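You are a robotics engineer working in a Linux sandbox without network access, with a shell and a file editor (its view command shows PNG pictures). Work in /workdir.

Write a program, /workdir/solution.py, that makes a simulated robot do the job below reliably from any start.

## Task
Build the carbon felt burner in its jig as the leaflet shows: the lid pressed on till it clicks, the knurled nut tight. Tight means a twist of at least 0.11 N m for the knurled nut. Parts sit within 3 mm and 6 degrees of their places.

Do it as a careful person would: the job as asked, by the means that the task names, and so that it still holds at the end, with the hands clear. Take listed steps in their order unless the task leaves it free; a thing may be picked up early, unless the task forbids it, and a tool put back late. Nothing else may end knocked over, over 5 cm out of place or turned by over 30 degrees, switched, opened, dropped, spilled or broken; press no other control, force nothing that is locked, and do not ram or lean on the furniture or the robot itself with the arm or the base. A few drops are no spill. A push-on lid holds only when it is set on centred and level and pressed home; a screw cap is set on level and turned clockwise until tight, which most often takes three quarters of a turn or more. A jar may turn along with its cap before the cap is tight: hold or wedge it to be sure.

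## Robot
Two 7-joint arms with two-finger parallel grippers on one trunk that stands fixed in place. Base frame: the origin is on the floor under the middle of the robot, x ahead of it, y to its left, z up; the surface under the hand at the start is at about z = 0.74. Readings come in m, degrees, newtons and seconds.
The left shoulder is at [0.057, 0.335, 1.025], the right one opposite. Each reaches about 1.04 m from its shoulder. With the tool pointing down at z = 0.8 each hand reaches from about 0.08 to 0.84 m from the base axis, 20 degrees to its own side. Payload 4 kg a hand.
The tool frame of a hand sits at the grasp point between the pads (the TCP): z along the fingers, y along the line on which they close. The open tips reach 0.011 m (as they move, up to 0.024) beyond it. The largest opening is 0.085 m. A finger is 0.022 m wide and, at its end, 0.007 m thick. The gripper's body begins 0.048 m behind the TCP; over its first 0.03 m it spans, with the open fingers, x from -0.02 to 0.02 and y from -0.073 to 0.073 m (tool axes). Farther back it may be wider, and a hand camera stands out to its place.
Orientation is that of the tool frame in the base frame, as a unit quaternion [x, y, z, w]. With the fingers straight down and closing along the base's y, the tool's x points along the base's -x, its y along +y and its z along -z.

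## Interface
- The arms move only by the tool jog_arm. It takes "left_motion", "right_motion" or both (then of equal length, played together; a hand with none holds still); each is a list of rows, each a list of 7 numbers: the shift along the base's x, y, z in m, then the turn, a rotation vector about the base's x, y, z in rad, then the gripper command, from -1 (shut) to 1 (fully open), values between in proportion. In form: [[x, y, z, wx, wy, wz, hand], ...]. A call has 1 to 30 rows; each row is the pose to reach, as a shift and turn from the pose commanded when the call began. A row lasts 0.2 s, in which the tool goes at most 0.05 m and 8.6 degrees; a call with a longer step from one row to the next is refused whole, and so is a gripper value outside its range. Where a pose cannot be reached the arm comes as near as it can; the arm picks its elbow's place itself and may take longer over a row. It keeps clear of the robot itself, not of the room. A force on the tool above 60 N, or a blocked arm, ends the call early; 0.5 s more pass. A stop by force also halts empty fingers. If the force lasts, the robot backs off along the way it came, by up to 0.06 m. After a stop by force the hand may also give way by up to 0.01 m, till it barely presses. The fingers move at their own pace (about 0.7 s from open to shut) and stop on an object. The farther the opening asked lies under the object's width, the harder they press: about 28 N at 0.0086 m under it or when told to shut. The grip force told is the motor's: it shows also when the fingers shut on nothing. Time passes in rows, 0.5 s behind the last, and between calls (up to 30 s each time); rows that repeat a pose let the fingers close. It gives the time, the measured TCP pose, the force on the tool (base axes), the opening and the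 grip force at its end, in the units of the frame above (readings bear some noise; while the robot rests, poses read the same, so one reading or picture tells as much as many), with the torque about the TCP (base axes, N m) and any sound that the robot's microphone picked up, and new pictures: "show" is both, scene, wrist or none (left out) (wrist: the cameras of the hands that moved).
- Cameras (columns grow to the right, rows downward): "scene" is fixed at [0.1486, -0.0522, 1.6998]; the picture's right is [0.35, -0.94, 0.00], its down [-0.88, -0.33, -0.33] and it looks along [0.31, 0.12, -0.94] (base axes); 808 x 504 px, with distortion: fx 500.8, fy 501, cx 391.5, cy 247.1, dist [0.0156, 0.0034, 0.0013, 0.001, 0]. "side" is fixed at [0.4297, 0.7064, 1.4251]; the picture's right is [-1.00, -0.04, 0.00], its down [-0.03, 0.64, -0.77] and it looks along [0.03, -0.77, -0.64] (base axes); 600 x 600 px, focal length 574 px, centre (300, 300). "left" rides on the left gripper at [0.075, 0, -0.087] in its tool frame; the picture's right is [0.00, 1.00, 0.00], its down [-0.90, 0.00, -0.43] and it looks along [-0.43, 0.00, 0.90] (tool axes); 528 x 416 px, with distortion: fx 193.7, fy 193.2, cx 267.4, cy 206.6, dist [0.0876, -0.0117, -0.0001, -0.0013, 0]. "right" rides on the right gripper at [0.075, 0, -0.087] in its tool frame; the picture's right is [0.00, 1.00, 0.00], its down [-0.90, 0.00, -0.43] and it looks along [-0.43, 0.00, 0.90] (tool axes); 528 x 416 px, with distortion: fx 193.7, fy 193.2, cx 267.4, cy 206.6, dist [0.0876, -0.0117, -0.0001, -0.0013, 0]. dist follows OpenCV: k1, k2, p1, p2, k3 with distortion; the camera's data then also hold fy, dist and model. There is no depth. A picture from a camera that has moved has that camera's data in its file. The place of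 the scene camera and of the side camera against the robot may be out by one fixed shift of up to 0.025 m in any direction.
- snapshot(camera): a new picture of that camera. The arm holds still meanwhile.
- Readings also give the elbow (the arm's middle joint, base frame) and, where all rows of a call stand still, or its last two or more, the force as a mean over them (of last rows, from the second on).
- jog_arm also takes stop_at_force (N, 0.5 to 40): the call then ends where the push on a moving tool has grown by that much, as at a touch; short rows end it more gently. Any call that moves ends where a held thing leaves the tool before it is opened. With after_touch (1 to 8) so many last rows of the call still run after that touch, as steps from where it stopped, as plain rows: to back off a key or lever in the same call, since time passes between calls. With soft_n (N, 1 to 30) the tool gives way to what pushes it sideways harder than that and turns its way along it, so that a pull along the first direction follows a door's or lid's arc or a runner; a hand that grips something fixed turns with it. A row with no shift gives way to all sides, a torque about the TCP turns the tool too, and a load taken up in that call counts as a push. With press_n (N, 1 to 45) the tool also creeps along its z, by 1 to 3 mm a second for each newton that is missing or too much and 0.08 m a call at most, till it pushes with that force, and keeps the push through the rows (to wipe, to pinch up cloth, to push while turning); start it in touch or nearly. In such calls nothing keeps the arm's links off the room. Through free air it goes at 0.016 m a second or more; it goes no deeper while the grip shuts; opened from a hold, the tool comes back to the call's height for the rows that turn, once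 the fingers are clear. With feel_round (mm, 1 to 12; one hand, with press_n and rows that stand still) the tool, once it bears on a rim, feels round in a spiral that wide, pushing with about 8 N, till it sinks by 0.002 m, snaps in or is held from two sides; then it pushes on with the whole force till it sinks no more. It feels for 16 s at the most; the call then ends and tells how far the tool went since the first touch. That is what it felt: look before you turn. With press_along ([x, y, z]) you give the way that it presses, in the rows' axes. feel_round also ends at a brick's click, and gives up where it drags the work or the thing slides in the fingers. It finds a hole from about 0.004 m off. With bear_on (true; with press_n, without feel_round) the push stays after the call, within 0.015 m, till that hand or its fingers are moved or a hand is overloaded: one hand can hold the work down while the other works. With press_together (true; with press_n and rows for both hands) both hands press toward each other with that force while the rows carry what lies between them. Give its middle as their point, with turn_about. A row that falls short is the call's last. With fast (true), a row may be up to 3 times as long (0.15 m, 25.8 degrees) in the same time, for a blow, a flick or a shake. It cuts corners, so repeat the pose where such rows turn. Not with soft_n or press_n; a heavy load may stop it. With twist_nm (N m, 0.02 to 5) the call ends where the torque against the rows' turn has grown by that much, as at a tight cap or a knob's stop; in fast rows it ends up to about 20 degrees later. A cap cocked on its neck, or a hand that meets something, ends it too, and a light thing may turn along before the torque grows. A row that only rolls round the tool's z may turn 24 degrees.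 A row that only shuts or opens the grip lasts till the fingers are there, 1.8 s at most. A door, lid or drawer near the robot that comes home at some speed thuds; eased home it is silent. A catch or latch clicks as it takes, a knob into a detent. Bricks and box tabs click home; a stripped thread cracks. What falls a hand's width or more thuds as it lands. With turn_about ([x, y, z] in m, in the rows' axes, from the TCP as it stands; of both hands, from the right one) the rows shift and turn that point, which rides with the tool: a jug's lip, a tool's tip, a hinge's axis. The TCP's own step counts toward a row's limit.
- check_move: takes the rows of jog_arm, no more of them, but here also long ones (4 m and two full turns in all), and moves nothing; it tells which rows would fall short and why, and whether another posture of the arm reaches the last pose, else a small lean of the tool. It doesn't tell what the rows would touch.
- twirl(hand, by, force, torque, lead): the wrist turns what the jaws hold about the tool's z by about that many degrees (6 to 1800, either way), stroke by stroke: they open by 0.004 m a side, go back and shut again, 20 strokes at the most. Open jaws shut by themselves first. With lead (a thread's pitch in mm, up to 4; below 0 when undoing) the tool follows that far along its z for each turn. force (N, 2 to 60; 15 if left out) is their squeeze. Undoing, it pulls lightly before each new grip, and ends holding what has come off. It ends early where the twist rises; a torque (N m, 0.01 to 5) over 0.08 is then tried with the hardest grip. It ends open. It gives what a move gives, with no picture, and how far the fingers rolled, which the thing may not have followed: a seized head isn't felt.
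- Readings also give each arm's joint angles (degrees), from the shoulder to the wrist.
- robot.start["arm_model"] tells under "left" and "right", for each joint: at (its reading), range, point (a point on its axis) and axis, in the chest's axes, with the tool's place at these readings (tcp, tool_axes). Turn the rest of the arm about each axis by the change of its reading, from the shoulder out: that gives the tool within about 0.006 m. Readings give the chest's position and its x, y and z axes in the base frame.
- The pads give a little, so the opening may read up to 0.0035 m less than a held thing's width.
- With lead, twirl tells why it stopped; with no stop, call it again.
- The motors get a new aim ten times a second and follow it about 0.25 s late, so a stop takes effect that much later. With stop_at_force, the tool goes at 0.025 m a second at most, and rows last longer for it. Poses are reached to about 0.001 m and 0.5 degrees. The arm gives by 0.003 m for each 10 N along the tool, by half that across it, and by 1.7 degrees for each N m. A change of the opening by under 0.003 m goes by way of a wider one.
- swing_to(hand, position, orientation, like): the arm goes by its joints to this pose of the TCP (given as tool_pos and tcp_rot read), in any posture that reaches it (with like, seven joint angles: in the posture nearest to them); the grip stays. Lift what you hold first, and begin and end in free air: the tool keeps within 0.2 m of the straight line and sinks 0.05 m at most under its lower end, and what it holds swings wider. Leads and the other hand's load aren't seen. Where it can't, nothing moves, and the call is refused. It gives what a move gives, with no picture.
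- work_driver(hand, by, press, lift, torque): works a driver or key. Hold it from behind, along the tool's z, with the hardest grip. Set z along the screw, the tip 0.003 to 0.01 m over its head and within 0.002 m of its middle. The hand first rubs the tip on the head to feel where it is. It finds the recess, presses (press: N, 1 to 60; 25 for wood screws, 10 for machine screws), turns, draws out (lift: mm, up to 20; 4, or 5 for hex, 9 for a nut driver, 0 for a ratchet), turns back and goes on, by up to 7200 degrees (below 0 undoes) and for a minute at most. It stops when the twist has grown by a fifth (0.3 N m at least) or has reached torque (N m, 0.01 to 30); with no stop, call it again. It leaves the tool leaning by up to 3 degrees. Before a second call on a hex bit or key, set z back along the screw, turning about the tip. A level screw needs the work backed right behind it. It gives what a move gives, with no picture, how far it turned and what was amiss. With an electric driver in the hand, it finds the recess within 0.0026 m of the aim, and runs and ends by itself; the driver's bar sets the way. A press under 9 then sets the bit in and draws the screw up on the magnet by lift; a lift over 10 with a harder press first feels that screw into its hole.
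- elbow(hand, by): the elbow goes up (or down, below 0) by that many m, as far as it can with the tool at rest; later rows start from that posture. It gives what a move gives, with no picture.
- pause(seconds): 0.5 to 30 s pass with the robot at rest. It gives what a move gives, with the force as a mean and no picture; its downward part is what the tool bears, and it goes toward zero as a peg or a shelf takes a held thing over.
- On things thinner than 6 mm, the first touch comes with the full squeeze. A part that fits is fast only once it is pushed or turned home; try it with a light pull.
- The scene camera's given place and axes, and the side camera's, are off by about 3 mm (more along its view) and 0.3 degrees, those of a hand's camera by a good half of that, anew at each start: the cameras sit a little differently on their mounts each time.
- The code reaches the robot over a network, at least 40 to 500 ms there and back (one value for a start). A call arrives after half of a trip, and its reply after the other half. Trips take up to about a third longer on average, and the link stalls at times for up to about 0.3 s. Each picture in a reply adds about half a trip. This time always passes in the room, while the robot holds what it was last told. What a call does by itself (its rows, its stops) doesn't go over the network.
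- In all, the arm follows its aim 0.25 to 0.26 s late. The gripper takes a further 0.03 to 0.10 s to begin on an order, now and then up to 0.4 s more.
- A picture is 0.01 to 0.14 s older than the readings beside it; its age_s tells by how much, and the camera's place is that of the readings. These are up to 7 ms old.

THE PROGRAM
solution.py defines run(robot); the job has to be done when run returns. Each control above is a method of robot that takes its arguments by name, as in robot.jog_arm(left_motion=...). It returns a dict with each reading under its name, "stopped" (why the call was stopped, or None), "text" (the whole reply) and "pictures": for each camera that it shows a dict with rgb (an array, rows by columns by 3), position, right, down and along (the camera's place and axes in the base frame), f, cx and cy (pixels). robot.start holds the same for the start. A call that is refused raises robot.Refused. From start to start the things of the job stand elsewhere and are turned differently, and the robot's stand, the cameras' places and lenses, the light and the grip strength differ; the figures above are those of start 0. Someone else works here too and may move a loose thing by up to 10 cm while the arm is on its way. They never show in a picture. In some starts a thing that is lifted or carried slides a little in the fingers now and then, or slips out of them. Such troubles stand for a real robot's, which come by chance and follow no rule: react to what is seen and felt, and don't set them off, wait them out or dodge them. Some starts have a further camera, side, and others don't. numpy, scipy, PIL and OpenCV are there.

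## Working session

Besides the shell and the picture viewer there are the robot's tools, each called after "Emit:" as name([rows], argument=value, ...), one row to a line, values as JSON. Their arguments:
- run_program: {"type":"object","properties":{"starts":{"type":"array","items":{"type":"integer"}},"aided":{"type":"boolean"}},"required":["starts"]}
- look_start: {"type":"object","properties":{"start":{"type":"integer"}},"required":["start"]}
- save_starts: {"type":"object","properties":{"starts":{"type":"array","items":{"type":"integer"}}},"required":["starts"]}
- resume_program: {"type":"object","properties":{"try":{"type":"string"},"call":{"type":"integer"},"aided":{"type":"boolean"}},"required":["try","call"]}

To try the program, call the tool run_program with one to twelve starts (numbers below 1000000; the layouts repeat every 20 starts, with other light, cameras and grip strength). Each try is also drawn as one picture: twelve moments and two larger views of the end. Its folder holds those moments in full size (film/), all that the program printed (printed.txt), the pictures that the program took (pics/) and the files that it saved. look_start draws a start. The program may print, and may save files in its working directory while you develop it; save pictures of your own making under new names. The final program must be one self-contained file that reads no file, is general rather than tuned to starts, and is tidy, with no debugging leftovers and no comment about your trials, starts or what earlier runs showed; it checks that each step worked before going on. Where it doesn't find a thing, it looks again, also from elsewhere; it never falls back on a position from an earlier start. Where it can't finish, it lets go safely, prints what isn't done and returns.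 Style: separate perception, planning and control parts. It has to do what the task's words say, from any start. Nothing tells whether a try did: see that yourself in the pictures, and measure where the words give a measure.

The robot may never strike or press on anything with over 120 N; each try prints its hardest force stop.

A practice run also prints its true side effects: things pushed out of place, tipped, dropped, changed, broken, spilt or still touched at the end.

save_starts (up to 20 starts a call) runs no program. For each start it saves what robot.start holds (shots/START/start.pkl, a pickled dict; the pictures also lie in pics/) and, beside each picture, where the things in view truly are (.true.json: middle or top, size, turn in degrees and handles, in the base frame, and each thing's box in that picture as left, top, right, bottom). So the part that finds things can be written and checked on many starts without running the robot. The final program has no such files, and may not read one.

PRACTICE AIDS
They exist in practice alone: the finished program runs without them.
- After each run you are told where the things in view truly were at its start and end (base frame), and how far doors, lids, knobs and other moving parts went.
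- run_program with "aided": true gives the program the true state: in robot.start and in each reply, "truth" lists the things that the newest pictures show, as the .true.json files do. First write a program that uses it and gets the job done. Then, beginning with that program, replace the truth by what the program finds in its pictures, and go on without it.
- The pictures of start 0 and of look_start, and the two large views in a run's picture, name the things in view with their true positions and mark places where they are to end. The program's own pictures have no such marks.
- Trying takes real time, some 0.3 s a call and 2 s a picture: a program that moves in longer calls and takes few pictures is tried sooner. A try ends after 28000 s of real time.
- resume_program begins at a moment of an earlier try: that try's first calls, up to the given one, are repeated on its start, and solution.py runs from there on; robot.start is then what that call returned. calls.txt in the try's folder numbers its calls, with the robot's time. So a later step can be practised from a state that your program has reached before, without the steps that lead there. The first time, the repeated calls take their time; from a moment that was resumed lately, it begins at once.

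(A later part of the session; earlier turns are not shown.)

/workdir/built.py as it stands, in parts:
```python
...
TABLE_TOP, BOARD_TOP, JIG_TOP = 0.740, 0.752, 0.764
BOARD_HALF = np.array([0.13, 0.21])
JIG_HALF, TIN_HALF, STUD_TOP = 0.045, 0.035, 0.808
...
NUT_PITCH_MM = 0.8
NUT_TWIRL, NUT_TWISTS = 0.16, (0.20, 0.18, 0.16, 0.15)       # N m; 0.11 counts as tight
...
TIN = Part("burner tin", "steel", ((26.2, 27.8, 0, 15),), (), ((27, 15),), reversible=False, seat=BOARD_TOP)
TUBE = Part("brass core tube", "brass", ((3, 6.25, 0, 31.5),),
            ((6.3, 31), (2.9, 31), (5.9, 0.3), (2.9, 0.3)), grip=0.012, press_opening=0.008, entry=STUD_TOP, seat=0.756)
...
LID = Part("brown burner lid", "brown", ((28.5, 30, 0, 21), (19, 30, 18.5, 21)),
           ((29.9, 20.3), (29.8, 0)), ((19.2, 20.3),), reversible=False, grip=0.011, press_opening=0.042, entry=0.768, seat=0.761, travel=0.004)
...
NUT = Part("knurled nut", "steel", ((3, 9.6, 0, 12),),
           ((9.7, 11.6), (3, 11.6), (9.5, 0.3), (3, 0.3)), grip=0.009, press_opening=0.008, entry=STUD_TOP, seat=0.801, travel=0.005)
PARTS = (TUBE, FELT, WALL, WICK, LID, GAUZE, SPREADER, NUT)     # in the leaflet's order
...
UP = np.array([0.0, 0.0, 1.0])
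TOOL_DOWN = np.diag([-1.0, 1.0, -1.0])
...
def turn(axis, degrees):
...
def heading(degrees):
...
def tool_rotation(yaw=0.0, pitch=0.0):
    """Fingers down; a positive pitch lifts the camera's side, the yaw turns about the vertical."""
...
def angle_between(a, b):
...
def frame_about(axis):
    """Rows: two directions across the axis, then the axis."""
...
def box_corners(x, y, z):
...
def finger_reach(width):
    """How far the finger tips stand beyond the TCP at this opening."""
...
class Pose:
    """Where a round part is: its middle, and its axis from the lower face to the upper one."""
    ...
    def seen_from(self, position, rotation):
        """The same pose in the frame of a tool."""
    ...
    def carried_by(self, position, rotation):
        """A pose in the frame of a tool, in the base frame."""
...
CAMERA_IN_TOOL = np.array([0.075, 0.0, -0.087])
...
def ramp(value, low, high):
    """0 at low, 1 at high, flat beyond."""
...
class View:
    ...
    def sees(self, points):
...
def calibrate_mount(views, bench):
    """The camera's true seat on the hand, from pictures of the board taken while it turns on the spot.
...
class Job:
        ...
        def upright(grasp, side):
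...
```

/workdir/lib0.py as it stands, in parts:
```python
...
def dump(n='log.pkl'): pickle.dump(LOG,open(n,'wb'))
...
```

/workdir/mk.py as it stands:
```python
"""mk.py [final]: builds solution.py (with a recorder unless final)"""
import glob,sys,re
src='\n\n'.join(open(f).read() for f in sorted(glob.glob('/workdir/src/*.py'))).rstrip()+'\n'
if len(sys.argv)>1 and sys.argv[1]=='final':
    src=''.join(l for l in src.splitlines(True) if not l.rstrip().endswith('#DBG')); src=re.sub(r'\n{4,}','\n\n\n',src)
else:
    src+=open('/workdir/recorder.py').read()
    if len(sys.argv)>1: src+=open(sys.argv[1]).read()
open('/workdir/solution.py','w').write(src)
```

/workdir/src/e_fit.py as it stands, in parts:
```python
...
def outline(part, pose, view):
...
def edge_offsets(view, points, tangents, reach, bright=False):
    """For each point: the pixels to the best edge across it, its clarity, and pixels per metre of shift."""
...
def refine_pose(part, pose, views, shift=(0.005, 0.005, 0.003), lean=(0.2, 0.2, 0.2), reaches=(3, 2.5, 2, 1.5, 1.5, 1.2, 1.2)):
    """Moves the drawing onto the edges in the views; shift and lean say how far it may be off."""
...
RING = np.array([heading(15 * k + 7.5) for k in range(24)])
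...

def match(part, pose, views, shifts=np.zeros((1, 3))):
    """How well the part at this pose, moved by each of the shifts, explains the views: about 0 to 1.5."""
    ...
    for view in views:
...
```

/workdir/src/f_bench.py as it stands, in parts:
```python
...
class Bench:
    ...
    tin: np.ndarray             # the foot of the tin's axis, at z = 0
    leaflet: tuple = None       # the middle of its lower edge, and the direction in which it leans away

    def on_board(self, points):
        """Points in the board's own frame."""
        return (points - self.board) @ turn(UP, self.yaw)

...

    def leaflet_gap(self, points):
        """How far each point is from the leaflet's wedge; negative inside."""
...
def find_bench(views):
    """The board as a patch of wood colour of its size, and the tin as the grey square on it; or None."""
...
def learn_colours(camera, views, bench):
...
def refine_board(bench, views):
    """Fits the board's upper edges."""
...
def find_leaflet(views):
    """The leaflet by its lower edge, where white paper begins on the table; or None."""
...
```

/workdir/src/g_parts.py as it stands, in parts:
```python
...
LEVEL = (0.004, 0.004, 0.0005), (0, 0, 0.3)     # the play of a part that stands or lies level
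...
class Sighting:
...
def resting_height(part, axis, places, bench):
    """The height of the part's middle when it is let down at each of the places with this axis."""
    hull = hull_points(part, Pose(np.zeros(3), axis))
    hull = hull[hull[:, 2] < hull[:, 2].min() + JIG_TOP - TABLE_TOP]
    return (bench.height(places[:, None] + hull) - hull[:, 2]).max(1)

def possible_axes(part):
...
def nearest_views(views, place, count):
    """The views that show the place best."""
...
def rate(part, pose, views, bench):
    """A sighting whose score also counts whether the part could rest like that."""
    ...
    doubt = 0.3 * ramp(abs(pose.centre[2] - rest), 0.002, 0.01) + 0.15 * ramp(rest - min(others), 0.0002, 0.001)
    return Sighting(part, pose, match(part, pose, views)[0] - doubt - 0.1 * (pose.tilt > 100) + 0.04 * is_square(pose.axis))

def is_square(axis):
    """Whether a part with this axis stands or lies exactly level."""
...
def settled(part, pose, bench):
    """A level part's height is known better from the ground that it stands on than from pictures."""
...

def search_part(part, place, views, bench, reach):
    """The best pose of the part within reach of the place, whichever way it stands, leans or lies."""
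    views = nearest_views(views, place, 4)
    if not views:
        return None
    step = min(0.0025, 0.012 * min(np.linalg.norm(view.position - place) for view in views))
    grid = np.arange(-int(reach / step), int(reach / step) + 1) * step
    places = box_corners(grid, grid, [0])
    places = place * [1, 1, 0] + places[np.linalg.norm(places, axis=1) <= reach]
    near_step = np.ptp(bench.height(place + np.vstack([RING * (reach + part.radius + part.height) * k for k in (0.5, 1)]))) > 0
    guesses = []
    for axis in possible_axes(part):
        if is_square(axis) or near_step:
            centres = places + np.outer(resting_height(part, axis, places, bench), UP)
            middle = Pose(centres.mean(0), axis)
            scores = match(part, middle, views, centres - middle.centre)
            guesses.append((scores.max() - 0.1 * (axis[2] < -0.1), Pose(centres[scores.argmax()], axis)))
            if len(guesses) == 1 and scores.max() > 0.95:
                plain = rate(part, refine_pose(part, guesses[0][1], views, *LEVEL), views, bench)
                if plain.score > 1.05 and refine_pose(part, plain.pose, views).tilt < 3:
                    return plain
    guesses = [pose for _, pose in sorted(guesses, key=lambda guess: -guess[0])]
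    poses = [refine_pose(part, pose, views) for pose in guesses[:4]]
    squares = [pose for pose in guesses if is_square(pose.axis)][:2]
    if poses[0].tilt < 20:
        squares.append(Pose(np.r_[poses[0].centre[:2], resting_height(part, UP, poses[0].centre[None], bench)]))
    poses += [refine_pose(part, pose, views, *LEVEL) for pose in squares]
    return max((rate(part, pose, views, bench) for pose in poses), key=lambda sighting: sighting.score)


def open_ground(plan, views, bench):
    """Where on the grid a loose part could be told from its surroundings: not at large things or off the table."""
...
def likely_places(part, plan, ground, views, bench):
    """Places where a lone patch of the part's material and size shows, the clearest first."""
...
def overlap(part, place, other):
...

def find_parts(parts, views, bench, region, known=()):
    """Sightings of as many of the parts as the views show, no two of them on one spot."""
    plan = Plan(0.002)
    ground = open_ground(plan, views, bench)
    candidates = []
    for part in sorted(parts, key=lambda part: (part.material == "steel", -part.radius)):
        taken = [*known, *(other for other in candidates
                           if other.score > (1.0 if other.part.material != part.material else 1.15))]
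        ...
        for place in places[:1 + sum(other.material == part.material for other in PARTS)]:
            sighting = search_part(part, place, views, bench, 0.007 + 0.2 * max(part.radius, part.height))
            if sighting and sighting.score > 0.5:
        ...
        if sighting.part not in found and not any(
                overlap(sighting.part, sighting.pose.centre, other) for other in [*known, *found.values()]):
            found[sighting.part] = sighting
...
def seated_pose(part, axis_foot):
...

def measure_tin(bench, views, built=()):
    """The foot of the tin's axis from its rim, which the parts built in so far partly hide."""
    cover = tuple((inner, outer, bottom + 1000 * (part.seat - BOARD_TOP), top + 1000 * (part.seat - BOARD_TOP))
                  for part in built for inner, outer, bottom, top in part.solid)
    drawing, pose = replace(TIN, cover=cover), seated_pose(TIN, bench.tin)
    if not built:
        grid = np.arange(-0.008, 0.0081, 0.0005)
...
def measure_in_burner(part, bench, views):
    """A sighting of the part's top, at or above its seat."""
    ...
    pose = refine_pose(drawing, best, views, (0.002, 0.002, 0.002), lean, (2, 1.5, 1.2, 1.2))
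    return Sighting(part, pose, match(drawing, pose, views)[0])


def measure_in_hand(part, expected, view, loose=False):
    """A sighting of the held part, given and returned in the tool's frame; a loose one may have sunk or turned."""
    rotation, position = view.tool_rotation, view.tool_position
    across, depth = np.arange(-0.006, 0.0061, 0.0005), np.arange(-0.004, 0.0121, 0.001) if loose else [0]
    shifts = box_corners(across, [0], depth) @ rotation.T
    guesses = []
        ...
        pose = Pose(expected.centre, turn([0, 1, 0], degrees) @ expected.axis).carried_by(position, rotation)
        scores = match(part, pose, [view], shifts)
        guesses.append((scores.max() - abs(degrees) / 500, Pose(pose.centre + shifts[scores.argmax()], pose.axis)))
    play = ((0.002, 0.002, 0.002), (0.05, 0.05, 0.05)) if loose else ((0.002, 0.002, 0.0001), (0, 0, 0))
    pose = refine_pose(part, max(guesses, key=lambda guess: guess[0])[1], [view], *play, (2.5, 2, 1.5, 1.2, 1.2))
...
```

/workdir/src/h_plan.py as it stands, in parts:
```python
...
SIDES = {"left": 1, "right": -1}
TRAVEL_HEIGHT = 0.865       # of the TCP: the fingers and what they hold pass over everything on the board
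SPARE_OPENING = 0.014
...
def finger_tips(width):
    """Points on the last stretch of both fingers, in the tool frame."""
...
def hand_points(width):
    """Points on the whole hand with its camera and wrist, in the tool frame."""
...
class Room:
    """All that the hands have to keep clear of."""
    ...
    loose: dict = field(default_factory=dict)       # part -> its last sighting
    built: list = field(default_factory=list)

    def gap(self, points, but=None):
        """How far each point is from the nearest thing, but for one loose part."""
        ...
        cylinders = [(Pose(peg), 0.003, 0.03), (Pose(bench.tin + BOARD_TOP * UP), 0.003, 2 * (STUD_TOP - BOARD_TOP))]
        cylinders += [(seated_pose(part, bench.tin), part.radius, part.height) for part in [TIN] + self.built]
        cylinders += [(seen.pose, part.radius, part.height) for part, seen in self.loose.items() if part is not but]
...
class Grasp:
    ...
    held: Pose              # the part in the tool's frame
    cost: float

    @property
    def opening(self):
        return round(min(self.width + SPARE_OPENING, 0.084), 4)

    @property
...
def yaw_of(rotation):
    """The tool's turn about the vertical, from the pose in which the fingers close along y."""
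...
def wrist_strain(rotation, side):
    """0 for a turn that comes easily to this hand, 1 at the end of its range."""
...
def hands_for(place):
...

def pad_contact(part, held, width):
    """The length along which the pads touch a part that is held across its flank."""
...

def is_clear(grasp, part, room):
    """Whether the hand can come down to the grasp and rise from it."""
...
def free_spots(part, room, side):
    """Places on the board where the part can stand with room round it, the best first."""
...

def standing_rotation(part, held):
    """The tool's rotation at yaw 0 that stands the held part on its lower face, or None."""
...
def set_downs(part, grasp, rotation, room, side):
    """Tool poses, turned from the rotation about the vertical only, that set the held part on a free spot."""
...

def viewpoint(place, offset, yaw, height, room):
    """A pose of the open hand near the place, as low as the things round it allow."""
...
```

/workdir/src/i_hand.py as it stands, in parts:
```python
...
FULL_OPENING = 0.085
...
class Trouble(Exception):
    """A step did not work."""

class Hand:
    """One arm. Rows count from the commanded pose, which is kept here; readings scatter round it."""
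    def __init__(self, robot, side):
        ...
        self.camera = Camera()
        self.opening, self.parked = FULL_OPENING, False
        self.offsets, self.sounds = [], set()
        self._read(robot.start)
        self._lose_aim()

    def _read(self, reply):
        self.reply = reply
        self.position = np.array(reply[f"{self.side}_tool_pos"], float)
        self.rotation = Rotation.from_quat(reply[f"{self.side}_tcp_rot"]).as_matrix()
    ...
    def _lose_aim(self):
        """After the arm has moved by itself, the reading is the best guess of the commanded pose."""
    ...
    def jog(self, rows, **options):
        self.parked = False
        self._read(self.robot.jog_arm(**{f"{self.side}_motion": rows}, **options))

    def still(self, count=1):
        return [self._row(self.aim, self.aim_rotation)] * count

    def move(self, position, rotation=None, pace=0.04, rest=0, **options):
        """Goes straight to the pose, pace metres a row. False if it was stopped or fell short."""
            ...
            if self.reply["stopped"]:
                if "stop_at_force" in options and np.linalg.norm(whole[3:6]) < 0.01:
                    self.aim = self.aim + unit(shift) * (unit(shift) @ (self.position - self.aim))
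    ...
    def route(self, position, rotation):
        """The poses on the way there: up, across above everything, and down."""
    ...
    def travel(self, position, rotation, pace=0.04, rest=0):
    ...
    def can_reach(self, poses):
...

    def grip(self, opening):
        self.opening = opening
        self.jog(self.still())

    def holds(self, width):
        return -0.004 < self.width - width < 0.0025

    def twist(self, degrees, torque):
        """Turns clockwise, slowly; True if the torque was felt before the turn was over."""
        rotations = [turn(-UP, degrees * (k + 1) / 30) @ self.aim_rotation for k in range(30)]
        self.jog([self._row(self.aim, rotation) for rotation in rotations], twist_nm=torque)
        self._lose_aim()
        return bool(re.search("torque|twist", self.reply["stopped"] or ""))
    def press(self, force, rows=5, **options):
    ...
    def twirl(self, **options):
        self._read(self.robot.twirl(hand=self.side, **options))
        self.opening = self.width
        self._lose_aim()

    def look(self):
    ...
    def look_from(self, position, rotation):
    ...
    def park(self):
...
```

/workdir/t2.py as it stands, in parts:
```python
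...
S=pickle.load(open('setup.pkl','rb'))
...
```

View /workdir/v/a2.png

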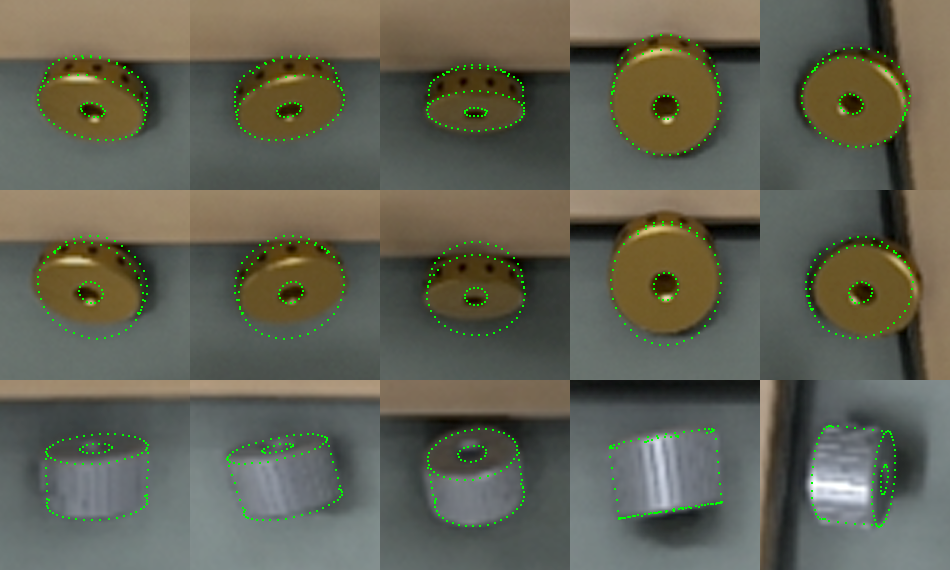

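```bash
cd /workdir && cp -r src src_014 && python3 - <<'E'
def edit(p,*pairs):
    s=open(p).read()
    for a,b in pairs:
        if isinstance(a,tuple):
            i=s.index(a[0]); j=s.index(a[1],i) if a[1] else len(s); s=s[:i]+b+s[j:]
        else:
            assert s.count(a)==1,(p,a,s.count(a)); s=s.replace(a,b)
    open(p,'w').write(s)
open('ed.py','w').write('''def edit(p,*pairs):
    p='/workdir/src/'+p; s=open(p).read()
    for a,b in pairs:
        if isinstance(a,tuple):
            i=s.index(a[0]); j=s.index(a[1],i) if a[1] else len(s); s=s[:i]+b+s[j:]
        else:
            assert s.count(a)==1,(p,a,s.count(a)); s=s.replace(a,b)
    open(p,'w').write(s)
''')
from ed import edit
edit('e_fit.py',('def match(','''def exactness(part, pose, views):
    """The share of the drawing that lies on an edge to within a fraction of a pixel."""
    hits, weights = [], []
    for view in views:
        shape = outline(part, pose, view)
        offset, clarity, _ = edge_offsets(view, shape.points, shape.tangents, 1.5, shape.bright)
        hits.append(clarity * np.exp(-(offset / 0.7) ** 2))
        weights.append(shape.weight * view.sees(shape.points) + 1e-9)
    return np.average(np.concatenate(hits), weights=np.concatenate(weights))


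def match('''))
edit('f_bench.py',('''leans away

''','''leans away
    built: list = field(default_factory=list)       # the parts that are in the burner

'''),('''    def leaflet_gap(''','''    def in_jig(self, points):
        return abs(self.on_board(points) - self.on_board(self.tin))[..., :2].max(-1) < TIN_HALF

    def ground(self, points):
        """What a loose part could rest on under each point: the height, with the burner as it now stands."""
        inside = self.in_jig(points)
        top = np.where(inside, TUBE.seat, self.height(points))
        if inside.any():
            radius = 1000 * np.linalg.norm((points - self.tin)[..., :2], axis=-1)
            for part in [TIN] + self.built:
                for inner, outer, _, high in part.solid:
                    over = (radius > inner - 1) & (radius < outer + 1)
                    top = np.where(over, np.maximum(top, part.seat + high / 1000), top)
        return top

    def leaflet_gap('''))
edit('g_parts.py',
('''    hull = hull[hull[:, 2] < hull[:, 2].min() + JIG_TOP - TABLE_TOP]
    return (bench.height(places''','''    hull = hull[hull[:, 2] < hull[:, 2].min() + JIG_TOP - TABLE_TOP]
    return (bench.ground(places'''),
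('''    return Sighting(part, pose, match(part, pose, views)[0] - doubt - 0.1 * (pose.tilt > 100) + 0.04 * is_square(pose.axis))''',
'''    bias = 0.04 * is_square(pose.axis) - 0.1 * (pose.tilt > 100) - doubt * (0.3 if bench.in_jig(pose.centre) else 1)
    return Sighting(part, pose, match(part, pose, views)[0] + bias)'''),
(('def search_part(','def open_ground'),'''def search_part(part, place, views, bench, reach):
    """The best pose of the part within reach of the place, whichever way it stands, leans or lies."""
    views = nearest_views(views, place, 5 if len(views) == 5 else 4)
    if not views:
        return None
    step = min(0.0025, 0.012 * min(np.linalg.norm(view.position - place) for view in views))
    grid = np.arange(-int(reach / step), int(reach / step) + 1) * step
    places = box_corners(grid, grid, [0])
    places = place * [1, 1, 0] + places[np.linalg.norm(places, axis=1) <= reach]
    around = np.vstack([RING * (reach + part.radius + part.height) * share for share in (0.5, 1)])
    uneven = np.ptp(bench.ground(place + around)) > 0
    guesses = []
    for axis in possible_axes(part):
        if is_square(axis) or uneven:
            centres = places + np.outer(resting_height(part, axis, places, bench), UP)
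            middle = Pose(centres.mean(0), axis)
            scores = match(part, middle, views, centres - middle.centre)
            guesses.append((scores.max() - 0.1 * (axis[2] < -0.1), Pose(centres[scores.argmax()], axis)))
    guesses = [pose for _, pose in sorted(guesses, key=lambda guess: -guess[0])]
    poses = [refine_pose(part, pose, views) for pose in guesses[:4]]
    squares = [pose for pose in guesses if is_square(pose.axis)][:2]
    if poses[0].tilt < 20:
        squares.append(Pose(np.r_[poses[0].centre[:2], resting_height(part, UP, poses[0].centre[None], bench)]))
    poses = [pose for pose in poses if pose.tilt > 4] + [refine_pose(part, pose, views, *LEVEL) for pose in squares]
    return max((rate(part, pose, views, bench) for pose in poses),
               key=lambda seen: seen.score + 0.6 * exactness(part, seen.pose, views))


'''),
('def find_parts(parts, views, bench, region, known=()):','def find_parts(parts, views, bench, margin, spare=1):'),
('''no two of them on one spot."""''','''no two of them on one spot.

    They are looked for up to the margin beyond the board, each at so many spare places.
    """'''),
('''    ground = open_ground(plan, views, bench)
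    cand''','''    ground = open_ground(plan, views, bench) & (abs(bench.on_board(plan.points)[..., :2]) < BOARD_HALF + margin).all(-1)
    cand'''),
(('        taken = [*known','            sighting = search_part'),'''        taken = [other for other in candidates if other.score > (1.0 if other.part.material != part.material else 1.15)]
        places = [place for place in likely_places(part, plan, ground, views, bench)
                  if not any(overlap(part, place, other) for other in taken)]
        for place in places[:spare + sum(other.material == part.material for other in PARTS)]:
'''),
('for other in [*known, *found.values()])','for other in found.values())'),
('def measure_tin(bench, views, built=()):','def measure_tin(bench, views):'),
('for part in built for','for part in bench.built for'),('    if not built:','    if not bench.built:'),
('''    return Sighting(part, pose, match(drawing, pose, views)[0])
''','''    return Sighting(part, Pose(pose.centre) if pose.tilt < 4 else pose, match(drawing, pose, views)[0])


def find_in_jig(part, bench, views):
    """The best sighting of a part that sits on the burner or has fallen into the jig."""
    places = bench.tin + 0.775 * UP + np.vstack([np.zeros(3), 0.032 * RING[::4]])
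    sightings = [measure_in_burner(part, bench, views)] + [search_part(part, place, views, bench, 0.019) for place in places]
    return max(filter(None, sightings), key=lambda seen: seen.score)
'''),
('''    across, depth = np.arange(-0.006, 0.0061, 0.0005), np.arange(-0.004, 0.0121, 0.001) if loose else [0]
''','''    across, depth = np.arange(-0.006, 0.0061, 0.0005), np.arange(-0.004, 0.0121, 0.001) if loose else [0]
'''),
('''        scores = match(part, pose, [view], shifts)
        guesses''','''        scores = match(part, pose, [view], shifts) - loose * 20 * abs(shifts @ rotation[:, 0])
        guesses'''),
('((0.002, 0.002, 0.002), (0.05, 0.05, 0.05)) if loose','((0.0003, 0.0003, 0.002), (0.05, 0.05, 0.05)) if loose'),
)
edit('h_plan.py',
("    built: list = field(default_factory=list)\n",""),("[TIN] + self.built","[TIN] + bench.built"),
('''    cost: float

    @property
    def opening(self):
        return round(min(self.width + SPARE_OPENING, 0.084), 4)
''','''    cost: float

    @property
    def opening(self):
        return round(self.width + SPARE_OPENING, 4)
'''),
(('def pad_contact','def is_clear'),'''def pad_contact(part, held):
    """The length of the held part's flank that lies well within the pads."""
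    _, _, bottom, top = part.solid[0]
    line = held.centre + np.outer(np.linspace(bottom, top, 40) / 1000 - part.height / 2, held.axis)
    inside = np.minimum(0.011 - abs(line[:, 0]), finger_reach(2 * part.radius) - line[:, 2])
    return ramp(inside, 0, 0.004).mean() * (top - bottom) / 1000


PITCHES = np.arange(-48, 61, 3)
PITCHED_UPS = np.array([tool_rotation(0, pitch)[2] for pitch in PITCHES])       # the vertical in the tool's frame


@lru_cache(maxsize=None)
def hand_heights(width):
    """For each pitch, how far the TCP has to stay above the ground for the hand's sake."""
    return np.maximum(0.0015 - (finger_tips(width) @ PITCHED_UPS.T).min(0),
                      0.009 - (hand_points(round(width + SPARE_OPENING, 4)) @ PITCHED_UPS.T).min(0))


def best_release(part, held):
    """The cost, the tool's pitch and the TCP's height for letting the held part go.

    Let go well short of its tipping angle it ends upright; where that is out of reach it is laid on its side.
    """
    tipping = np.degrees(np.arctan2(2 * part.radius, part.height))
    tilt = np.degrees(np.arccos(np.clip(PITCHED_UPS @ held.axis, -1, 1)))
    touching = (part.radius * np.sin(np.radians(tilt)) + part.height / 2 * abs(np.cos(np.radians(tilt)))
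                - PITCHED_UPS @ held.centre)
    fall = np.maximum(hand_heights(2 * part.radius) - touching, 0)
    cost = np.select([fall > 0.005, tilt < 0.55 * tipping, (tilt > 60) & (tilt < min(172 - tipping, 105))],
                     [np.inf, 6 * tilt / tipping, 7 + abs(tilt - 85) / 10], np.inf) + fall / 0.002 + abs(PITCHES) / 60
    best = cost.argmin()
    return cost[best], PITCHES[best], touching[best] + fall[best]


@lru_cache(maxsize=None)
def holds_at(part, slant, turning):
    """Ways for the part to sit between the pads with the fingers at this slant to its axis, and their costs."""
    if slant == 0:
        spots = [(0, part.grip - part.height / 2 - less) for less in ((0, 0.001, 0.002) if turning else (0,))]
    else:
        spots = itertools.product(np.arange(-0.012, 0.0121, 0.002), np.arange(-0.009, 0.0121, 0.0015))
    holds = []
    for across, depth in spots:
        held = Pose(np.array([across, 0, finger_reach(2 * part.radius) - depth]), turn([0, 1, 0], -slant) @ -UP)
        contact = pad_contact(part, held)
        if contact > (0.0025 if slant == 0 else 0.004):
            holds.append((held, 3 * ramp(contact, 0.009, 0.0025) + (best_release(part, held)[0] if turning else 0)))
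    return [(held, cost) for held, cost in holds if cost < np.inf]


def grasps_for(part, pose, room, turning):
    """Grasps across the part's flank: along its axis, or at any slant if it is first to be turned upright."""
    width, frame = 2 * part.radius, frame_about(pose.axis)
    tips = np.vstack([finger_tips(round(width + SPARE_OPENING, 4)), finger_tips(width)])
    start = np.degrees(np.arctan2(frame[1, 1], frame[0, 1]))
    grasps = []
    for spin, slant in itertools.product(start + np.arange(0, 360, 10), range(-180, 180, 9) if turning else [0]):
        closing = heading(spin) @ frame
        along = turn(closing, slant) @ -pose.axis
        lean = angle_between(along, -UP)
        if lean > 58 or abs(closing[2]) > 0.5 or not holds_at(part, slant, turning):
            continue
        rotation = np.stack([np.cross(closing, along), closing, along], 1)
        helds, costs = zip(*holds_at(part, slant, turning))
        positions = pose.centre - np.array([held.centre for held in helds]) @ rotation.T
        gaps = room.gap(positions[:, None] + tips @ rotation.T, part).min(1)
        costs = costs + 2 * ramp(gaps, 0.003, 0.001) + 0.5 * ramp(gaps, 0.015, 0.003) + np.where(gaps > 0.001, 0, np.inf)
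        best = costs.argmin()
        if costs[best] < np.inf:
            grasps.append(Grasp(positions[best], rotation, width, helds[best], costs[best] + lean / 60 + abs(closing[2])))
    return grasps


'''),
(('def standing_rotation','def viewpoint'),'''def set_downs(part, grasp, room, side):
    """Tool poses in which the held part can be let go on a free spot."""
    cost, pitch, height = best_release(part, grasp.held)
    for spot, yaw in itertools.product(free_spots(part, room, side)[:40:4], (0, 45, 90, 135, -45, 180)):
        rotation = tool_rotation(SIDES[side] * yaw, pitch)
        position = spot - (rotation @ grasp.held.centre) * [1, 1, 0] + height * UP
        if cost < np.inf and is_clear(replace(grasp, position=position, rotation=rotation), part, room):
            yield position, rotation


def over_burner(part, grasp, room, side):
    """The tool pose in which the held part is home."""
    yield seated_pose(part, room.bench.tin).centre - TOOL_DOWN @ grasp.held.centre, TOOL_DOWN


'''))
edit('i_hand.py',
('''class Hand:''','''class Dropped(Exception):
    """What a hand held has left it."""


class Hand:'''),
("self.opening, self.parked = FULL_OPENING, False","self.opening, self.parked, self.load = FULL_OPENING, False, None"),
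('''rows}, **options))
''','''rows}, **options))
        if self.load and self.width < self.load - 0.0045:
            self.load = None
            self._lose_aim()
            raise Dropped(self.position)
'''),
('''                else:
                    self._lose_aim()
                return False''','''                else:
                    self._lose_aim()
                if "left the tool" in self.reply["stopped"]:
                    continue
                return False'''),
(('    def grip(self','    def twist'),'''    def grip(self, opening):
        self.opening, self.load = opening, None
        self.jog(self.still())

    def take_hold(self, width):
        """Shuts on a thing of this width; from now on its loss raises Dropped. False if it is not there."""
        self.grip(width - 0.009)
        self.jog(self.still(2))
        self.load = width if -0.004 < self.width - width < 0.0025 else None
        return self.load is not None

'''),
("        self.opening = self.width\n","        self.opening, self.load = self.width, None\n"),
("                if \"stop_at_force\" in options and","                if \"force\" in self.reply[\"stopped\"] and \"stop_at_force\" in options and"),
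)
E
cat > src/j_job.py <<'E'
# ======================================================================================
# Control: looking
# ======================================================================================

GOOD_SCORE = 0.75
CLOSE_VIEWS = (((0.02, 0.05), 0), ((0.02, -0.05), 0))
FURTHER_VIEWS = (((-0.035, 0.0), 0), ((0.075, 0.0), 0), ((0.05, 0.0), 75))
SURVEY = ((-0.10, 0.06, 0.92), (-0.10, 0.22, 0.92), (0.04, 0.22, 0.92), (0.04, 0.06, 0.92))
WIDE_SURVEY = ((-0.16, 0.13, 0.95), (-0.14, 0.36, 0.95), (0.0, 0.38, 0.95), (0.12, 0.32, 0.98),
               (0.0, 0.15, 0.95), (0.12, 0.02, 0.98))


def note(*words):  #DBG
    print(*[np.round(w, 4) if isinstance(w, (float, np.floating, np.ndarray)) else w for w in words])  #DBG


class Lookout:
    """Moves the hands' cameras about, and keeps the room's model up to date."""

    def __init__(self, hands):
        self.hands = hands
        self.room = None
        self.upper_ends = {}        # part -> its axis when it was last let go

    @property
    def bench(self):
        return self.room.bench

    def take(self, side):
        """This hand, with the other one out of the way."""
        for other in self.hands.values():
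            if other.side != side:
                other.park()
        return self.hands[side]

    def get_ready(self):
        views = []
        for hand in self.hands.values():
            hand.park()
        for side in SIDES:
            hand = self.take(side)
            own = self.find_board(hand)
            own += self.calibrate(hand)
            own += self.survey_views(hand, SURVEY)
            learn_colours(hand.camera, own, self.bench)
            views += own
        refine_board(self.bench, views)
        self.bench.leaflet = find_leaflet(views)
        self.bench.tin = measure_tin(self.bench, self.burner_views(hand))
        self.room.loose = find_parts(PARTS, views, self.bench, 0.14)
        note("tin", self.bench.tin, "board", self.bench.board, self.bench.yaw, "leaflet", self.bench.leaflet)  #DBG
        for s in self.room.loose.values():  #DBG
            note("  survey", s.part.name, s.pose.centre, int(s.pose.tilt), round(s.score, 2))  #DBG

    def find_board(self, hand):
        views = []
        for x, y in ((0.42, 0.10), (0.50, 0.0), (0.42, 0.25)):
            views.append(hand.look_from([x, y * hand.sign, 1.05], tool_rotation()))
            bench = self.bench if self.room else find_bench(views)
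            if bench:
                self.room = self.room or Room(bench)
                return views
        raise Trouble("the board with the tin was not found")

    def calibrate(self, hand):
        """Turns the hand about its camera over the jig."""
        views = []
        for yaw, pitch in ((0, 25), (0, -18), (60, 0), (120, 20), (120, -18)):
            rotation = tool_rotation(yaw * hand.sign, pitch)
            hand.move(self.bench.tin + 0.945 * UP - rotation @ CAMERA_IN_TOOL, rotation, rest=2)
            views.append(hand.look())
        hand.camera.offset = np.median(hand.offsets, 0)
        hand.camera.mount = calibrate_mount(views, self.bench)
        note(hand.side, "offset", hand.camera.offset * 1e3, "mount", hand.camera.mount[:3] * 1e3)  #DBG
        return views

    def survey_views(self, hand, stations):
        return [hand.look_from(*viewpoint(self.bench.tin, (x, y * hand.sign), 0, z, self.room)) for x, y, z in stations]

    def near_views(self, hand, place, stations, height):
        return [hand.look_from(*viewpoint(place, (x, y * hand.sign), yaw * hand.sign, height, self.room))
                for (x, y), yaw in stations]

    def burner_views(self, hand):
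        return self.near_views(hand, self.bench.tin, CLOSE_VIEWS[::-1], 0.84)

    def close_look(self, part, place):
        """A sighting of the part from near by, or None if it is not at the place."""
        hand = self.take(hands_for(place)[0])
        views, best = [], None
        for stations in (CLOSE_VIEWS, FURTHER_VIEWS):
            views += self.near_views(hand, place, stations, 0.815)
            best = search_part(part, place, views, self.bench, 0.012)
            note("  close", part.name, *((best.pose.centre, best.pose.axis, round(best.score, 2)) if best else ()))  #DBG
            if best is None or best.score < 0.5 or (best.score > 1.0 and best.pose.tilt < 0.1):
                break
            place = best.pose.centre
        if best is None or best.score < GOOD_SCORE:
            return None
        rivals = [search_part(other, best.pose.centre, views, self.bench, 0.006) for other in PARTS
                  if best.score < 1.1 and other is not part and other not in self.bench.built
                  and other.material == part.material]
        return None if any(rival and rival.score > best.score + 0.1 for rival in rivals) else best

    def search(self, part, views):
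        """Finds the part in views of the table, and then from near by; or None."""
        found = find_parts([other for other in PARTS if other not in self.bench.built], views, self.bench, 0.3, 5)
        for other, seen in found.items():
            note("  search", other.name, seen.pose.centre, int(seen.pose.tilt), round(seen.score, 2))  #DBG
            if other is part or seen.score > (1.05 if other in self.room.loose else GOOD_SCORE):
                self.room.loose[other] = seen
        return self.close_look(part, found[part].pose.centre) if part in found else None

    def search_round(self, part, place):
        hand = self.take(hands_for(place)[0])
        stations = (((-0.01, 0.06), 0), ((0.06, 0.0), 0), ((-0.01, -0.06), 0))
        return self.search(part, self.near_views(hand, place, stations, 0.92))

    def search_table(self, part, stations):
        return self.search(part, [view for side in SIDES for view in self.survey_views(self.take(side), stations)])

    def search_jig(self, part):
        hand = self.take(hands_for(self.bench.tin)[0])
        seen = find_in_jig(part, self.bench, self.near_views(hand, self.bench.tin, CLOSE_VIEWS + FURTHER_VIEWS, 0.86))
        note("  jig", part.name, seen.pose.centre, seen.pose.axis, round(seen.score, 2))  #DBG
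        return seen if seen.score > GOOD_SCORE else None

    def looks_for(self, part, last_place):
        """Looks ever more widely; yields a sighting or None for each look."""
        if part in self.room.loose:
            last_place = self.room.loose[part].pose.centre
            yield self.close_look(part, last_place)
        if last_place is not None:
            yield self.search_round(part, last_place)
            if np.linalg.norm((last_place - self.bench.tin)[:2]) < 0.1:
                yield self.search_jig(part)
        yield self.search_table(part, SURVEY)
        yield self.search_table(part, WIDE_SURVEY)
        yield self.search_jig(part)

    def locate(self, part, last_place=None):
        """The part's pose, seen just now from near by."""
        for seen in self.looks_for(part, last_place):
            if seen:
                pose = settled(part, seen.pose, self.bench)
                pose = upper_end_first(part, pose, self.upper_ends.get(part), self.bench)
                self.room.loose[part] = Sighting(part, pose, seen.score)
                return pose
            self.room.loose.pop(part, None)
        raise Trouble(f"the {part.name} was not found")


E
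cat > src/k_job.py <<'E'
# ======================================================================================
# Control: the job
# ======================================================================================

SLID = 0.0009           # a held part that shows this far from where it did has moved in the fingers
HOME_PLAY = 0.0022      # a part's top is to be this near to its height


class Job:
    def __init__(self, robot):
        self.hands = {side: Hand(robot, side) for side in SIDES}
        self.lookout = Lookout(self.hands)
        self.regrips = 0

    @property
    def room(self):
        return self.lookout.room

    @property
    def bench(self):
        return self.room.bench

    # ---------------------------------------------------------------- picking up and putting down

    def choose(self, part, pose, turning):
        """The best hand and grasp that reach the part and then the burner, or a free spot if it is to be turned."""
        endings = set_downs if turning else over_burner
        options = [(grasp.cost + wrist_strain(grasp.rotation, side) + 1.5 * rank, side, grasp)
                   for grasp in grasps_for(part, pose, self.room, turning)
                   for rank, side in enumerate(hands_for(pose.centre)) if wrist_strain(grasp.rotation, side) < 1.1]
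        options = (option for option in sorted(options, key=lambda option: option[0]) if is_clear(option[2], part, self.room))
        for asked, (_, side, grasp) in enumerate(itertools.islice(options, 120 if turning else 30)):
            hand = self.lookout.take(side)
            lifted = np.r_[grasp.position[:2], TRAVEL_HEIGHT]
            way = hand.route(grasp.approach, grasp.rotation) + [(grasp.position, grasp.rotation), (lifted, grasp.rotation)]
            if not hand.can_reach(way):
                continue
            for position, rotation in itertools.islice(endings(part, grasp, self.room, side), 6):
                above = np.r_[position[:2], TRAVEL_HEIGHT]
                between = ((lifted + above) / 2, tool_rotation(60 * hand.sign))
                if hand.can_reach(way + [between, (above, rotation), (position, rotation)]):
                    note("  grasp", side, "yaw", int(yaw_of(grasp.rotation)), "tilt", int(angle_between(grasp.rotation[:, 2], -UP)), "cost", round(grasp.cost, 2), "held", grasp.held.centre, grasp.held.axis, "asked", asked, best_release(part, grasp.held)[:2] if turning else "")  #DBG
                    return hand, grasp, (position, rotation)
        return None

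    def pick(self, hand, pose, grasp):
        """Takes hold of the part; False if the fingers did not get it."""
        hand.opening = grasp.opening
        hand.travel(grasp.approach, grasp.rotation, rest=1)
        if hand.move(grasp.position, pace=0.004, rest=1, stop_at_force=4):
            if hand.take_hold(grasp.width):
                note("  closed", hand.width, hand.force, hand.reply[hand.side + "_grasp_force"])  #DBG
                grasp.held = Pose(pose.seen_from(hand.position, hand.rotation).centre * [1, 0, 1], grasp.held.axis)
                return True
            hand.grip(grasp.opening)
        note("  PICK FAILED", hand.position, grasp.position, hand.force)  #DBG
        hand.move(grasp.approach, pace=0.01)
        return False

    def carry(self, hand, part, grasp):
        """Takes the part above the burner; False if it does not sit in the fingers as it should."""
        before = measure_in_hand(part, grasp.held, hand.look())
        hand.move(hand.aim + 0.02 * UP, pace=0.006)
        hand.travel(self.bench.tin + TRAVEL_HEIGHT * UP, TOOL_DOWN, pace=0.025, rest=2)
        view = hand.look()
        after, loose = (measure_in_hand(part, before.pose, view, loose) for loose in (False, True))
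        note("  in hand", grasp.held.centre * 1e3, before.pose.centre * 1e3, round(before.score, 2), after.pose.centre * 1e3, round(after.score, 2), "free", loose.pose.centre * 1e3, loose.pose.axis, round(loose.score, 2), hand.width)  #DBG
        if np.linalg.norm(after.pose.centre - before.pose.centre) > SLID or loose.score > after.score + 0.15:
            note("  SLID")  #DBG
            grasp.held = loose.pose
            return False
        grasp.held = Pose((before.pose.centre + after.pose.centre) / 2, grasp.held.axis)
        return True

    def set_down(self, hand, part, grasp, position, rotation):
        """Lowers the held part onto the board, and lets go."""
        hand.travel(position + 0.03 * UP, rotation, pace=0.025)
        if hand.move(position + 0.006 * UP, pace=0.003, stop_at_force=3):
            hand.move(position - 0.0008 * UP, pace=0.001, stop_at_force=2.5)
        note("  set down at", (hand.position - position) * 1e3, hand.force, hand.width)  #DBG
        pose = grasp.held.carried_by(hand.position, hand.rotation)
        self.room.loose[part] = Sighting(part, pose, 0.0)
        self.lookout.upper_ends[part] = pose.axis
        hand.grip(grasp.opening)
        hand.move(hand.aim - 0.04 * hand.aim_rotation[:, 2], pace=0.008)

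    def put_aside(self, hand, part, grasp):
        """Puts the held part on a free spot of the board, the way up that it is held."""
        hand.move(np.r_[hand.aim[:2], max(hand.aim[2], TRAVEL_HEIGHT)], pace=0.006)
        as_held = replace(grasp, held=Pose(grasp.held.centre, grasp.held.axis * -np.sign(grasp.held.axis[2])))
        for end in set_downs(part, as_held, self.room, hand.side):
            if hand.can_reach(hand.route(*end)):
                return self.set_down(hand, part, grasp, *end)
        raise Trouble(f"there is no room to put the {part.name} down")

    def stand_up(self, part, pose):
        """Moves a part that leans, lies or is hard to get at to a free spot, and turns it toward upright."""
        plan = self.choose(part, pose, turning=True)
        if plan is None:
            raise Trouble(f"there is no way to take hold of the {part.name}")
        hand, grasp, end = plan
        if self.pick(hand, pose, grasp):
            hand.move(hand.aim + 0.02 * UP, pace=0.006)
            self.set_down(hand, part, grasp, *end)

    # ---------------------------------------------------------------- putting a part on the burner

    def lower_on(self, hand, part, grasp):
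        """Lowers the held part onto the burner, feeling round where it meets a rim.

        Gives how far above its loose seat it stays; infinity if it has gone beside the burner.
        """
        def tool_at(height):
            return self.bench.tin + (height + part.height / 2) * UP - TOOL_DOWN @ grasp.held.centre

        seat = tool_at(part.loose_seat)
        hand.move(tool_at(STUD_TOP + 0.012), TOOL_DOWN, pace=0.01, rest=1)
        hand.move(tool_at(part.entry + 0.002), pace=0.004, stop_at_force=4)
        for reach in (3, 3, 4, None):
            hand.move(seat - max(0.003, part.travel - 0.001) * UP, pace=0.0015, stop_at_force=4)
            note("  down", (hand.position - seat) * 1e3, hand.force, hand.reply["stopped"] is not None)  #DBG
            if hand.position[2] < seat[2] + 0.0012 or reach is None:
                break
            hand.press(8, feel_round=reach)
            note("  felt", (hand.position - seat) * 1e3, hand.force, hand.reply["stopped"])  #DBG
            if np.linalg.norm((hand.position - seat)[:2]) > 0.0055:
                return np.inf
            if hand.position[2] < seat[2] + 0.0012:
                hand.move(np.r_[seat[:2], hand.aim[2] + 0.0005], rest=1)
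                note("  centred", (hand.position - seat) * 1e3, hand.force)  #DBG
                break
        return hand.position[2] - seat[2]

    def let_go(self, hand, part):
        hand.grip(2 * part.radius + 0.010)
        hand.move(np.r_[hand.aim[:2], 0.84 + 0.015 * (part.seat > 0.78)], pace=0.012)

    def press_top(self, hand, part, force, yaw=0):
        """Touches the part's top with both finger tips, and presses if need be; gives how much too high it stays."""
        top = self.bench.tin + (part.seat + part.height + finger_reach(part.press_opening)) * UP
        clear = top + (max(part.entry - part.seat, STUD_TOP - part.seat - part.height) + 0.008) * UP
        hand.move(np.r_[hand.aim[:2], max(clear[2], hand.aim[2])], pace=0.012)
        hand.opening = part.press_opening
        hand.move(clear, tool_rotation(yaw * hand.sign), rest=4)
        if hand.move(top + 0.004 * UP, pace=0.003, stop_at_force=3):
            hand.move(top - 0.005 * UP, pace=0.001, stop_at_force=3)
        note("  touch", (hand.position - top) * 1e3, hand.force)  #DBG
        if hand.reply["stopped"] and (hand.position[2] > top[2] + HOME_PLAY or part is LID):
            hand.press(force if hand.position[2] < top[2] + 0.007 else 6, rows=8)
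            note("  press", force, (hand.position - top) * 1e3, hand.force, hand.sounds)  #DBG
        rise = hand.position[2] - top[2]
        hand.move(np.r_[hand.aim[:2], clear[2]], pace=0.012)
        return rise

    def finish_plain(self, hand, part):
        self.let_go(hand, part)
        return abs(self.press_top(hand, part, 6)) < HOME_PLAY

    def finish_lid(self, hand, part):
        """Presses the lid till it clicks; False if it is not on."""
        self.let_go(hand, part)
        for force, yaw in ((22, 0), (32, 90), (42, 45)):
            rise = self.press_top(hand, part, force, yaw)
            if "snap" in hand.sounds:
                return True
            if rise < -0.003 or rise > 0.005:
                break
        return False

    # ---------------------------------------------------------------- the nut

    def straddle_nut(self, hand, depth, rotation=None):
        """Brings the open fingers round the nut, their tips so far below its top when it is home."""
        at = self.bench.tin + (NUT.seat + NUT.height - depth + finger_reach(2 * NUT.radius)) * UP
        hand.opening = 2 * NUT.radius + 0.012
        hand.move(np.r_[at[:2], hand.aim[2]], rotation, rest=3)
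        hand.move(at, pace=0.004, rest=1, stop_at_force=4)

    def run_nut_down(self, hand):
        """Twirls the nut till the twist rises."""
        for _ in range(5):
            hand.twirl(by=1800, force=20, torque=NUT_TWIRL, lead=NUT_PITCH_MM)
            note("  twirl", hand.position, [l for l in hand.reply["text"].splitlines() if not l.startswith(("left", "right", "chest"))])  #DBG
            if "twist" in (hand.reply["stopped"] or ""):
                break
            self.straddle_nut(hand, 0.007)

    def tighten_nut(self, hand):
        """Turns slowly with the hardest grip; True once the wrist feels a twist well over the one asked for."""
        for twist in NUT_TWISTS:
            self.straddle_nut(hand, NUT.grip, tool_rotation(45 + 45 * hand.sign))
            hand.grip(0.0)
            tight = hand.width > NUT.radius and hand.twist(90, twist)
            note("  tighten", twist, tight, hand.width, hand.torque, yaw_of(hand.rotation), hand.reply["stopped"])  #DBG
            hand.grip(2 * NUT.radius + 0.012)
            if tight:
                return True
        return False

    def undo_nut(self, hand):
        """Unscrews a nut that has seized on its way, and leaves it on the stud's end."""
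        self.straddle_nut(hand, 0.005)
        for _ in range(4):
            hand.twirl(by=-1080, force=35, lead=-NUT_PITCH_MM)
            note("  undo", hand.position, hand.width, [l for l in hand.reply["text"].splitlines() if not l.startswith(("left", "right", "chest"))])  #DBG
            if hand.width < 2 * NUT.radius + 0.002:
                break

    def finish_nut(self, hand, part):
        """Screws the nut down and tight; False if it has to be set on anew."""
        hand.press(4, rows=4)
        for attempt in range(3):
            self.run_nut_down(hand)
            self.let_go(hand, part)
            hand.park()
            hand.travel(self.bench.tin + TRAVEL_HEIGHT * UP, TOOL_DOWN)
            rise = self.press_top(hand, part, 6)
            if rise < -HOME_PLAY:
                return False
            if rise < HOME_PLAY and self.tighten_nut(hand):
                self.let_go(hand, part)
                return True
            if rise > HOME_PLAY and attempt:
                break
            self.straddle_nut(hand, 0.007)
        self.undo_nut(hand)
        self.let_go(hand, part)
        return False

    # ---------------------------------------------------------------- the whole

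    def try_part(self, part, pose):
        """One go at a part that was just seen: it is stood up, put aside again, or built in, which gives True."""
        plan = pose.tilt < 0.1 and self.choose(part, pose, turning=False)
        if not plan:
            self.stand_up(part, pose)
            return False
        hand, grasp, _ = plan
        if not self.pick(hand, pose, grasp):
            return False
        if not self.carry(hand, part, grasp) and self.regrips < 3:
            self.regrips += 1
            self.put_aside(hand, part, grasp)
            return False
        hand.sounds.clear()
        rise = self.lower_on(hand, part, grasp)
        if part is NUT and rise < -0.0025:      # its thread catches one way up only, and its faces look alike
            grasp.held = Pose(grasp.held.centre, -grasp.held.axis)
            rise = np.inf
        if rise > max(0.0015, (part.entry - part.loose_seat) / 3):
            note("  STUCK", rise)  #DBG
            self.put_aside(hand, part, grasp)
            return False
        self.room.loose.pop(part, None)
        self.lookout.upper_ends.pop(part, None)
        return {LID: self.finish_lid, NUT: self.finish_nut}.get(part, self.finish_plain)(hand, part)

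    def build_in(self, part):
        last_place, self.regrips = None, 0
        for _ in range(16):
            pose = self.lookout.locate(part, last_place)
            try:
                if self.try_part(part, pose):
                    self.bench.built.append(part)
                    return
                last_place = self.bench.tin
            except Dropped as loss:
                note("  DROPPED", loss.args[0])  #DBG
                last_place = loss.args[0]
                self.room.loose.pop(part, None)
        raise Trouble(f"the {part.name} would not go home")

    def build(self):
        self.lookout.get_ready()
        for part in PARTS:
            self.build_in(part)
            if part.seat < LID.seat:
                hand = next(hand for hand in self.hands.values() if not hand.parked)
                self.bench.tin = (self.bench.tin + measure_tin(self.bench, self.lookout.burner_views(hand))) / 2
            note("  BUILT", part.name, self.bench.tin, max(hand.reply["time"] for hand in self.hands.values()))  #DBG
        for hand in self.hands.values():
            hand.park()


def run(robot):
    Job(robot).build()
E
python3 - <<'E'
from ed import edit
edit('g_parts.py',('def search_part(','''def upper_end_first(part, pose, known_axis, bench):
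    """Where both ends look alike, the upper one is as it was let go, or else points up and off the board."""
    if known_axis is None:
        beyond = bench.on_board(pose.centre)[:2] / BOARD_HALF
        known_axis = UP + 0.3 * turn(UP, bench.yaw) @ np.r_[beyond ** 5 / (np.linalg.norm(beyond ** 5) + 1e-9), 0]
    return Pose(pose.centre, -pose.axis) if part.reversible and pose.axis @ known_axis < 0 else pose


def search_part('''))
E
python3 mk.py && python3 -c "import solution"; sed -n 1,60p t2.py
```

```text
from dev import *
from multiprocessing import Pool
cv2.setNumThreads(1)
S=pickle.load(open('setup.pkl','rb'))
def f(r):
    L=load(r); T=truth(L); cams,b=S[r]; t0=time.time(); o=r[-2:]; out=[]; st=[]
    if 's' in sys.argv[1]:
      vs=[mk(l,cams[l['side']]) for l in L[1:] if l['tag'] in('first','survey','rot','calib')]
      reg=lambda P:(abs(b.on_board(P)[...,:2])<BOARD_HALF+[0.14,0.2]).all(-1)
      F=find_parts(PARTS,vs,b,reg); o+=' %2ds '%(time.time()-t0)
      for p in PARTS:
        ts=[t for t in [tof(l,p.name) for l in L] if t]
        if p not in F: o+='| MISSING '+p.name; continue
        s=F[p]; t=min(ts,key=lambda t:np.linalg.norm(s.pose.centre-t['centre'])); e=np.linalg.norm(s.pose.centre-t['centre'])*1e3; tt=min(t['tilt'],180-t['tilt'])
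        if e>4 or abs(tt-s.pose.tilt)>10: o+='|S %s %.1f %d/%d %.2f'%(p.name[-6:],e,s.pose.tilt,tt,s.score)
    if 'c' in sys.argv[1]:
      for p in PARTS:
        ls=[l for l in L if l['tag']=='look '+p.name]; ts=[tof(l,p.name) for l in ls]
        if len(ls)<2 or None in ts or ts[0]['centre']!=ts[1]['centre']: continue
        t=ts[0]; vs=[mk(l,cams[l['side']]) for l in ls]; tt=min(t['tilt'],180-t['tilt'])
        s=search_part(p,np.array(t['centre'])+[.003,-.003,.002],vs,b,0.010)
        if s is None: continue
        e=np.linalg.norm(s.pose.centre-t['centre'])*1e3; st.append((p.name,s.score,e))
        if e>2.5 or abs(tt-s.pose.tilt)>4:
            out+=[(crop(v,p,s.pose,zoom=1.2),r[-2:]+' %d/%d'%(s.pose.tilt,tt)) for v in vs]; o+='|C %s %.1f %d/%d %.2f'%(p.name[-6:],e,s.pose.tilt,tt,s.score)
    return o,out,st
with Pool(2) as P:
    A=[];ST=[]
    for o,out,st in P.imap(f,R8+R7): print(o); A+=out; ST+=st
if A: sheet([a for a,_ in A],'v/a.png',10,1,[l for _,l in A])
if ST:
  for p in PARTS: print(p.name,np.sort([s for n,s,e in ST if n==p.name])[[0,1,2,9,-1]])
```

```bash
cd /workdir
python3 - <<'E'
s=open('t2.py').read()
s=s.replace("cams,b=S[r];","cams,b=S[r]; b.built=[];").replace("F=find_parts(PARTS,vs,b,reg)","F=find_parts(PARTS,vs,b,0.14); pickle.dump(F,open(r+'/F.pkl','wb'))")
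open('t2.py','w').write(s)
E
time OMP_NUM_THREADS=1 python3 t2.py sc
```

```text
41 21s |S ed nut 4.3 60/90 1.05|C ed nut 3.1 70/90 0.92
43 15s 
45 22s 
46 20s 
47 18s 
48 20s 
49 20s |S e tube 1.0 62/90 0.99
52 14s 
54 16s | MISSING drilled inner wall|S er lid 28.7 90/0 0.57
55 17s 
56 18s 
57 15s 
20 14s |S ed nut 3.1 64/46 0.87|C ed nut 4.0 0/46 0.94
21 19s |C k ring 2.8 22/22 1.38
22 19s |C ed nut 1.3 4/0 1.21
24 19s 
29 22s |S e tube 7.0 59/90 0.93
30 19s 
31 22s 
33 20s |C r wall 2.7 28/28 1.07
brass core tube [1.09 1.12 1.33 1.36 1.41]
carbon felt coil [1.36 1.37 1.37 1.4  1.45]
drilled inner wall [1.06 1.07 1.14 1.22 1.28]
white wick ring [1.34 1.38 1.39 1.42 1.45]
brown burner lid [1.34 1.37 1.38 1.45 1.48]
gauze cover [0.86 0.86 0.96 1.25 1.35]
brass flame spreader [1.27 1.39 1.4  1.41 1.46]
knurled nut [0.91 0.92 0.94 1.29 1.32]
real	4m1.015s
user	7m40.927s
sys	0m10.897s
```

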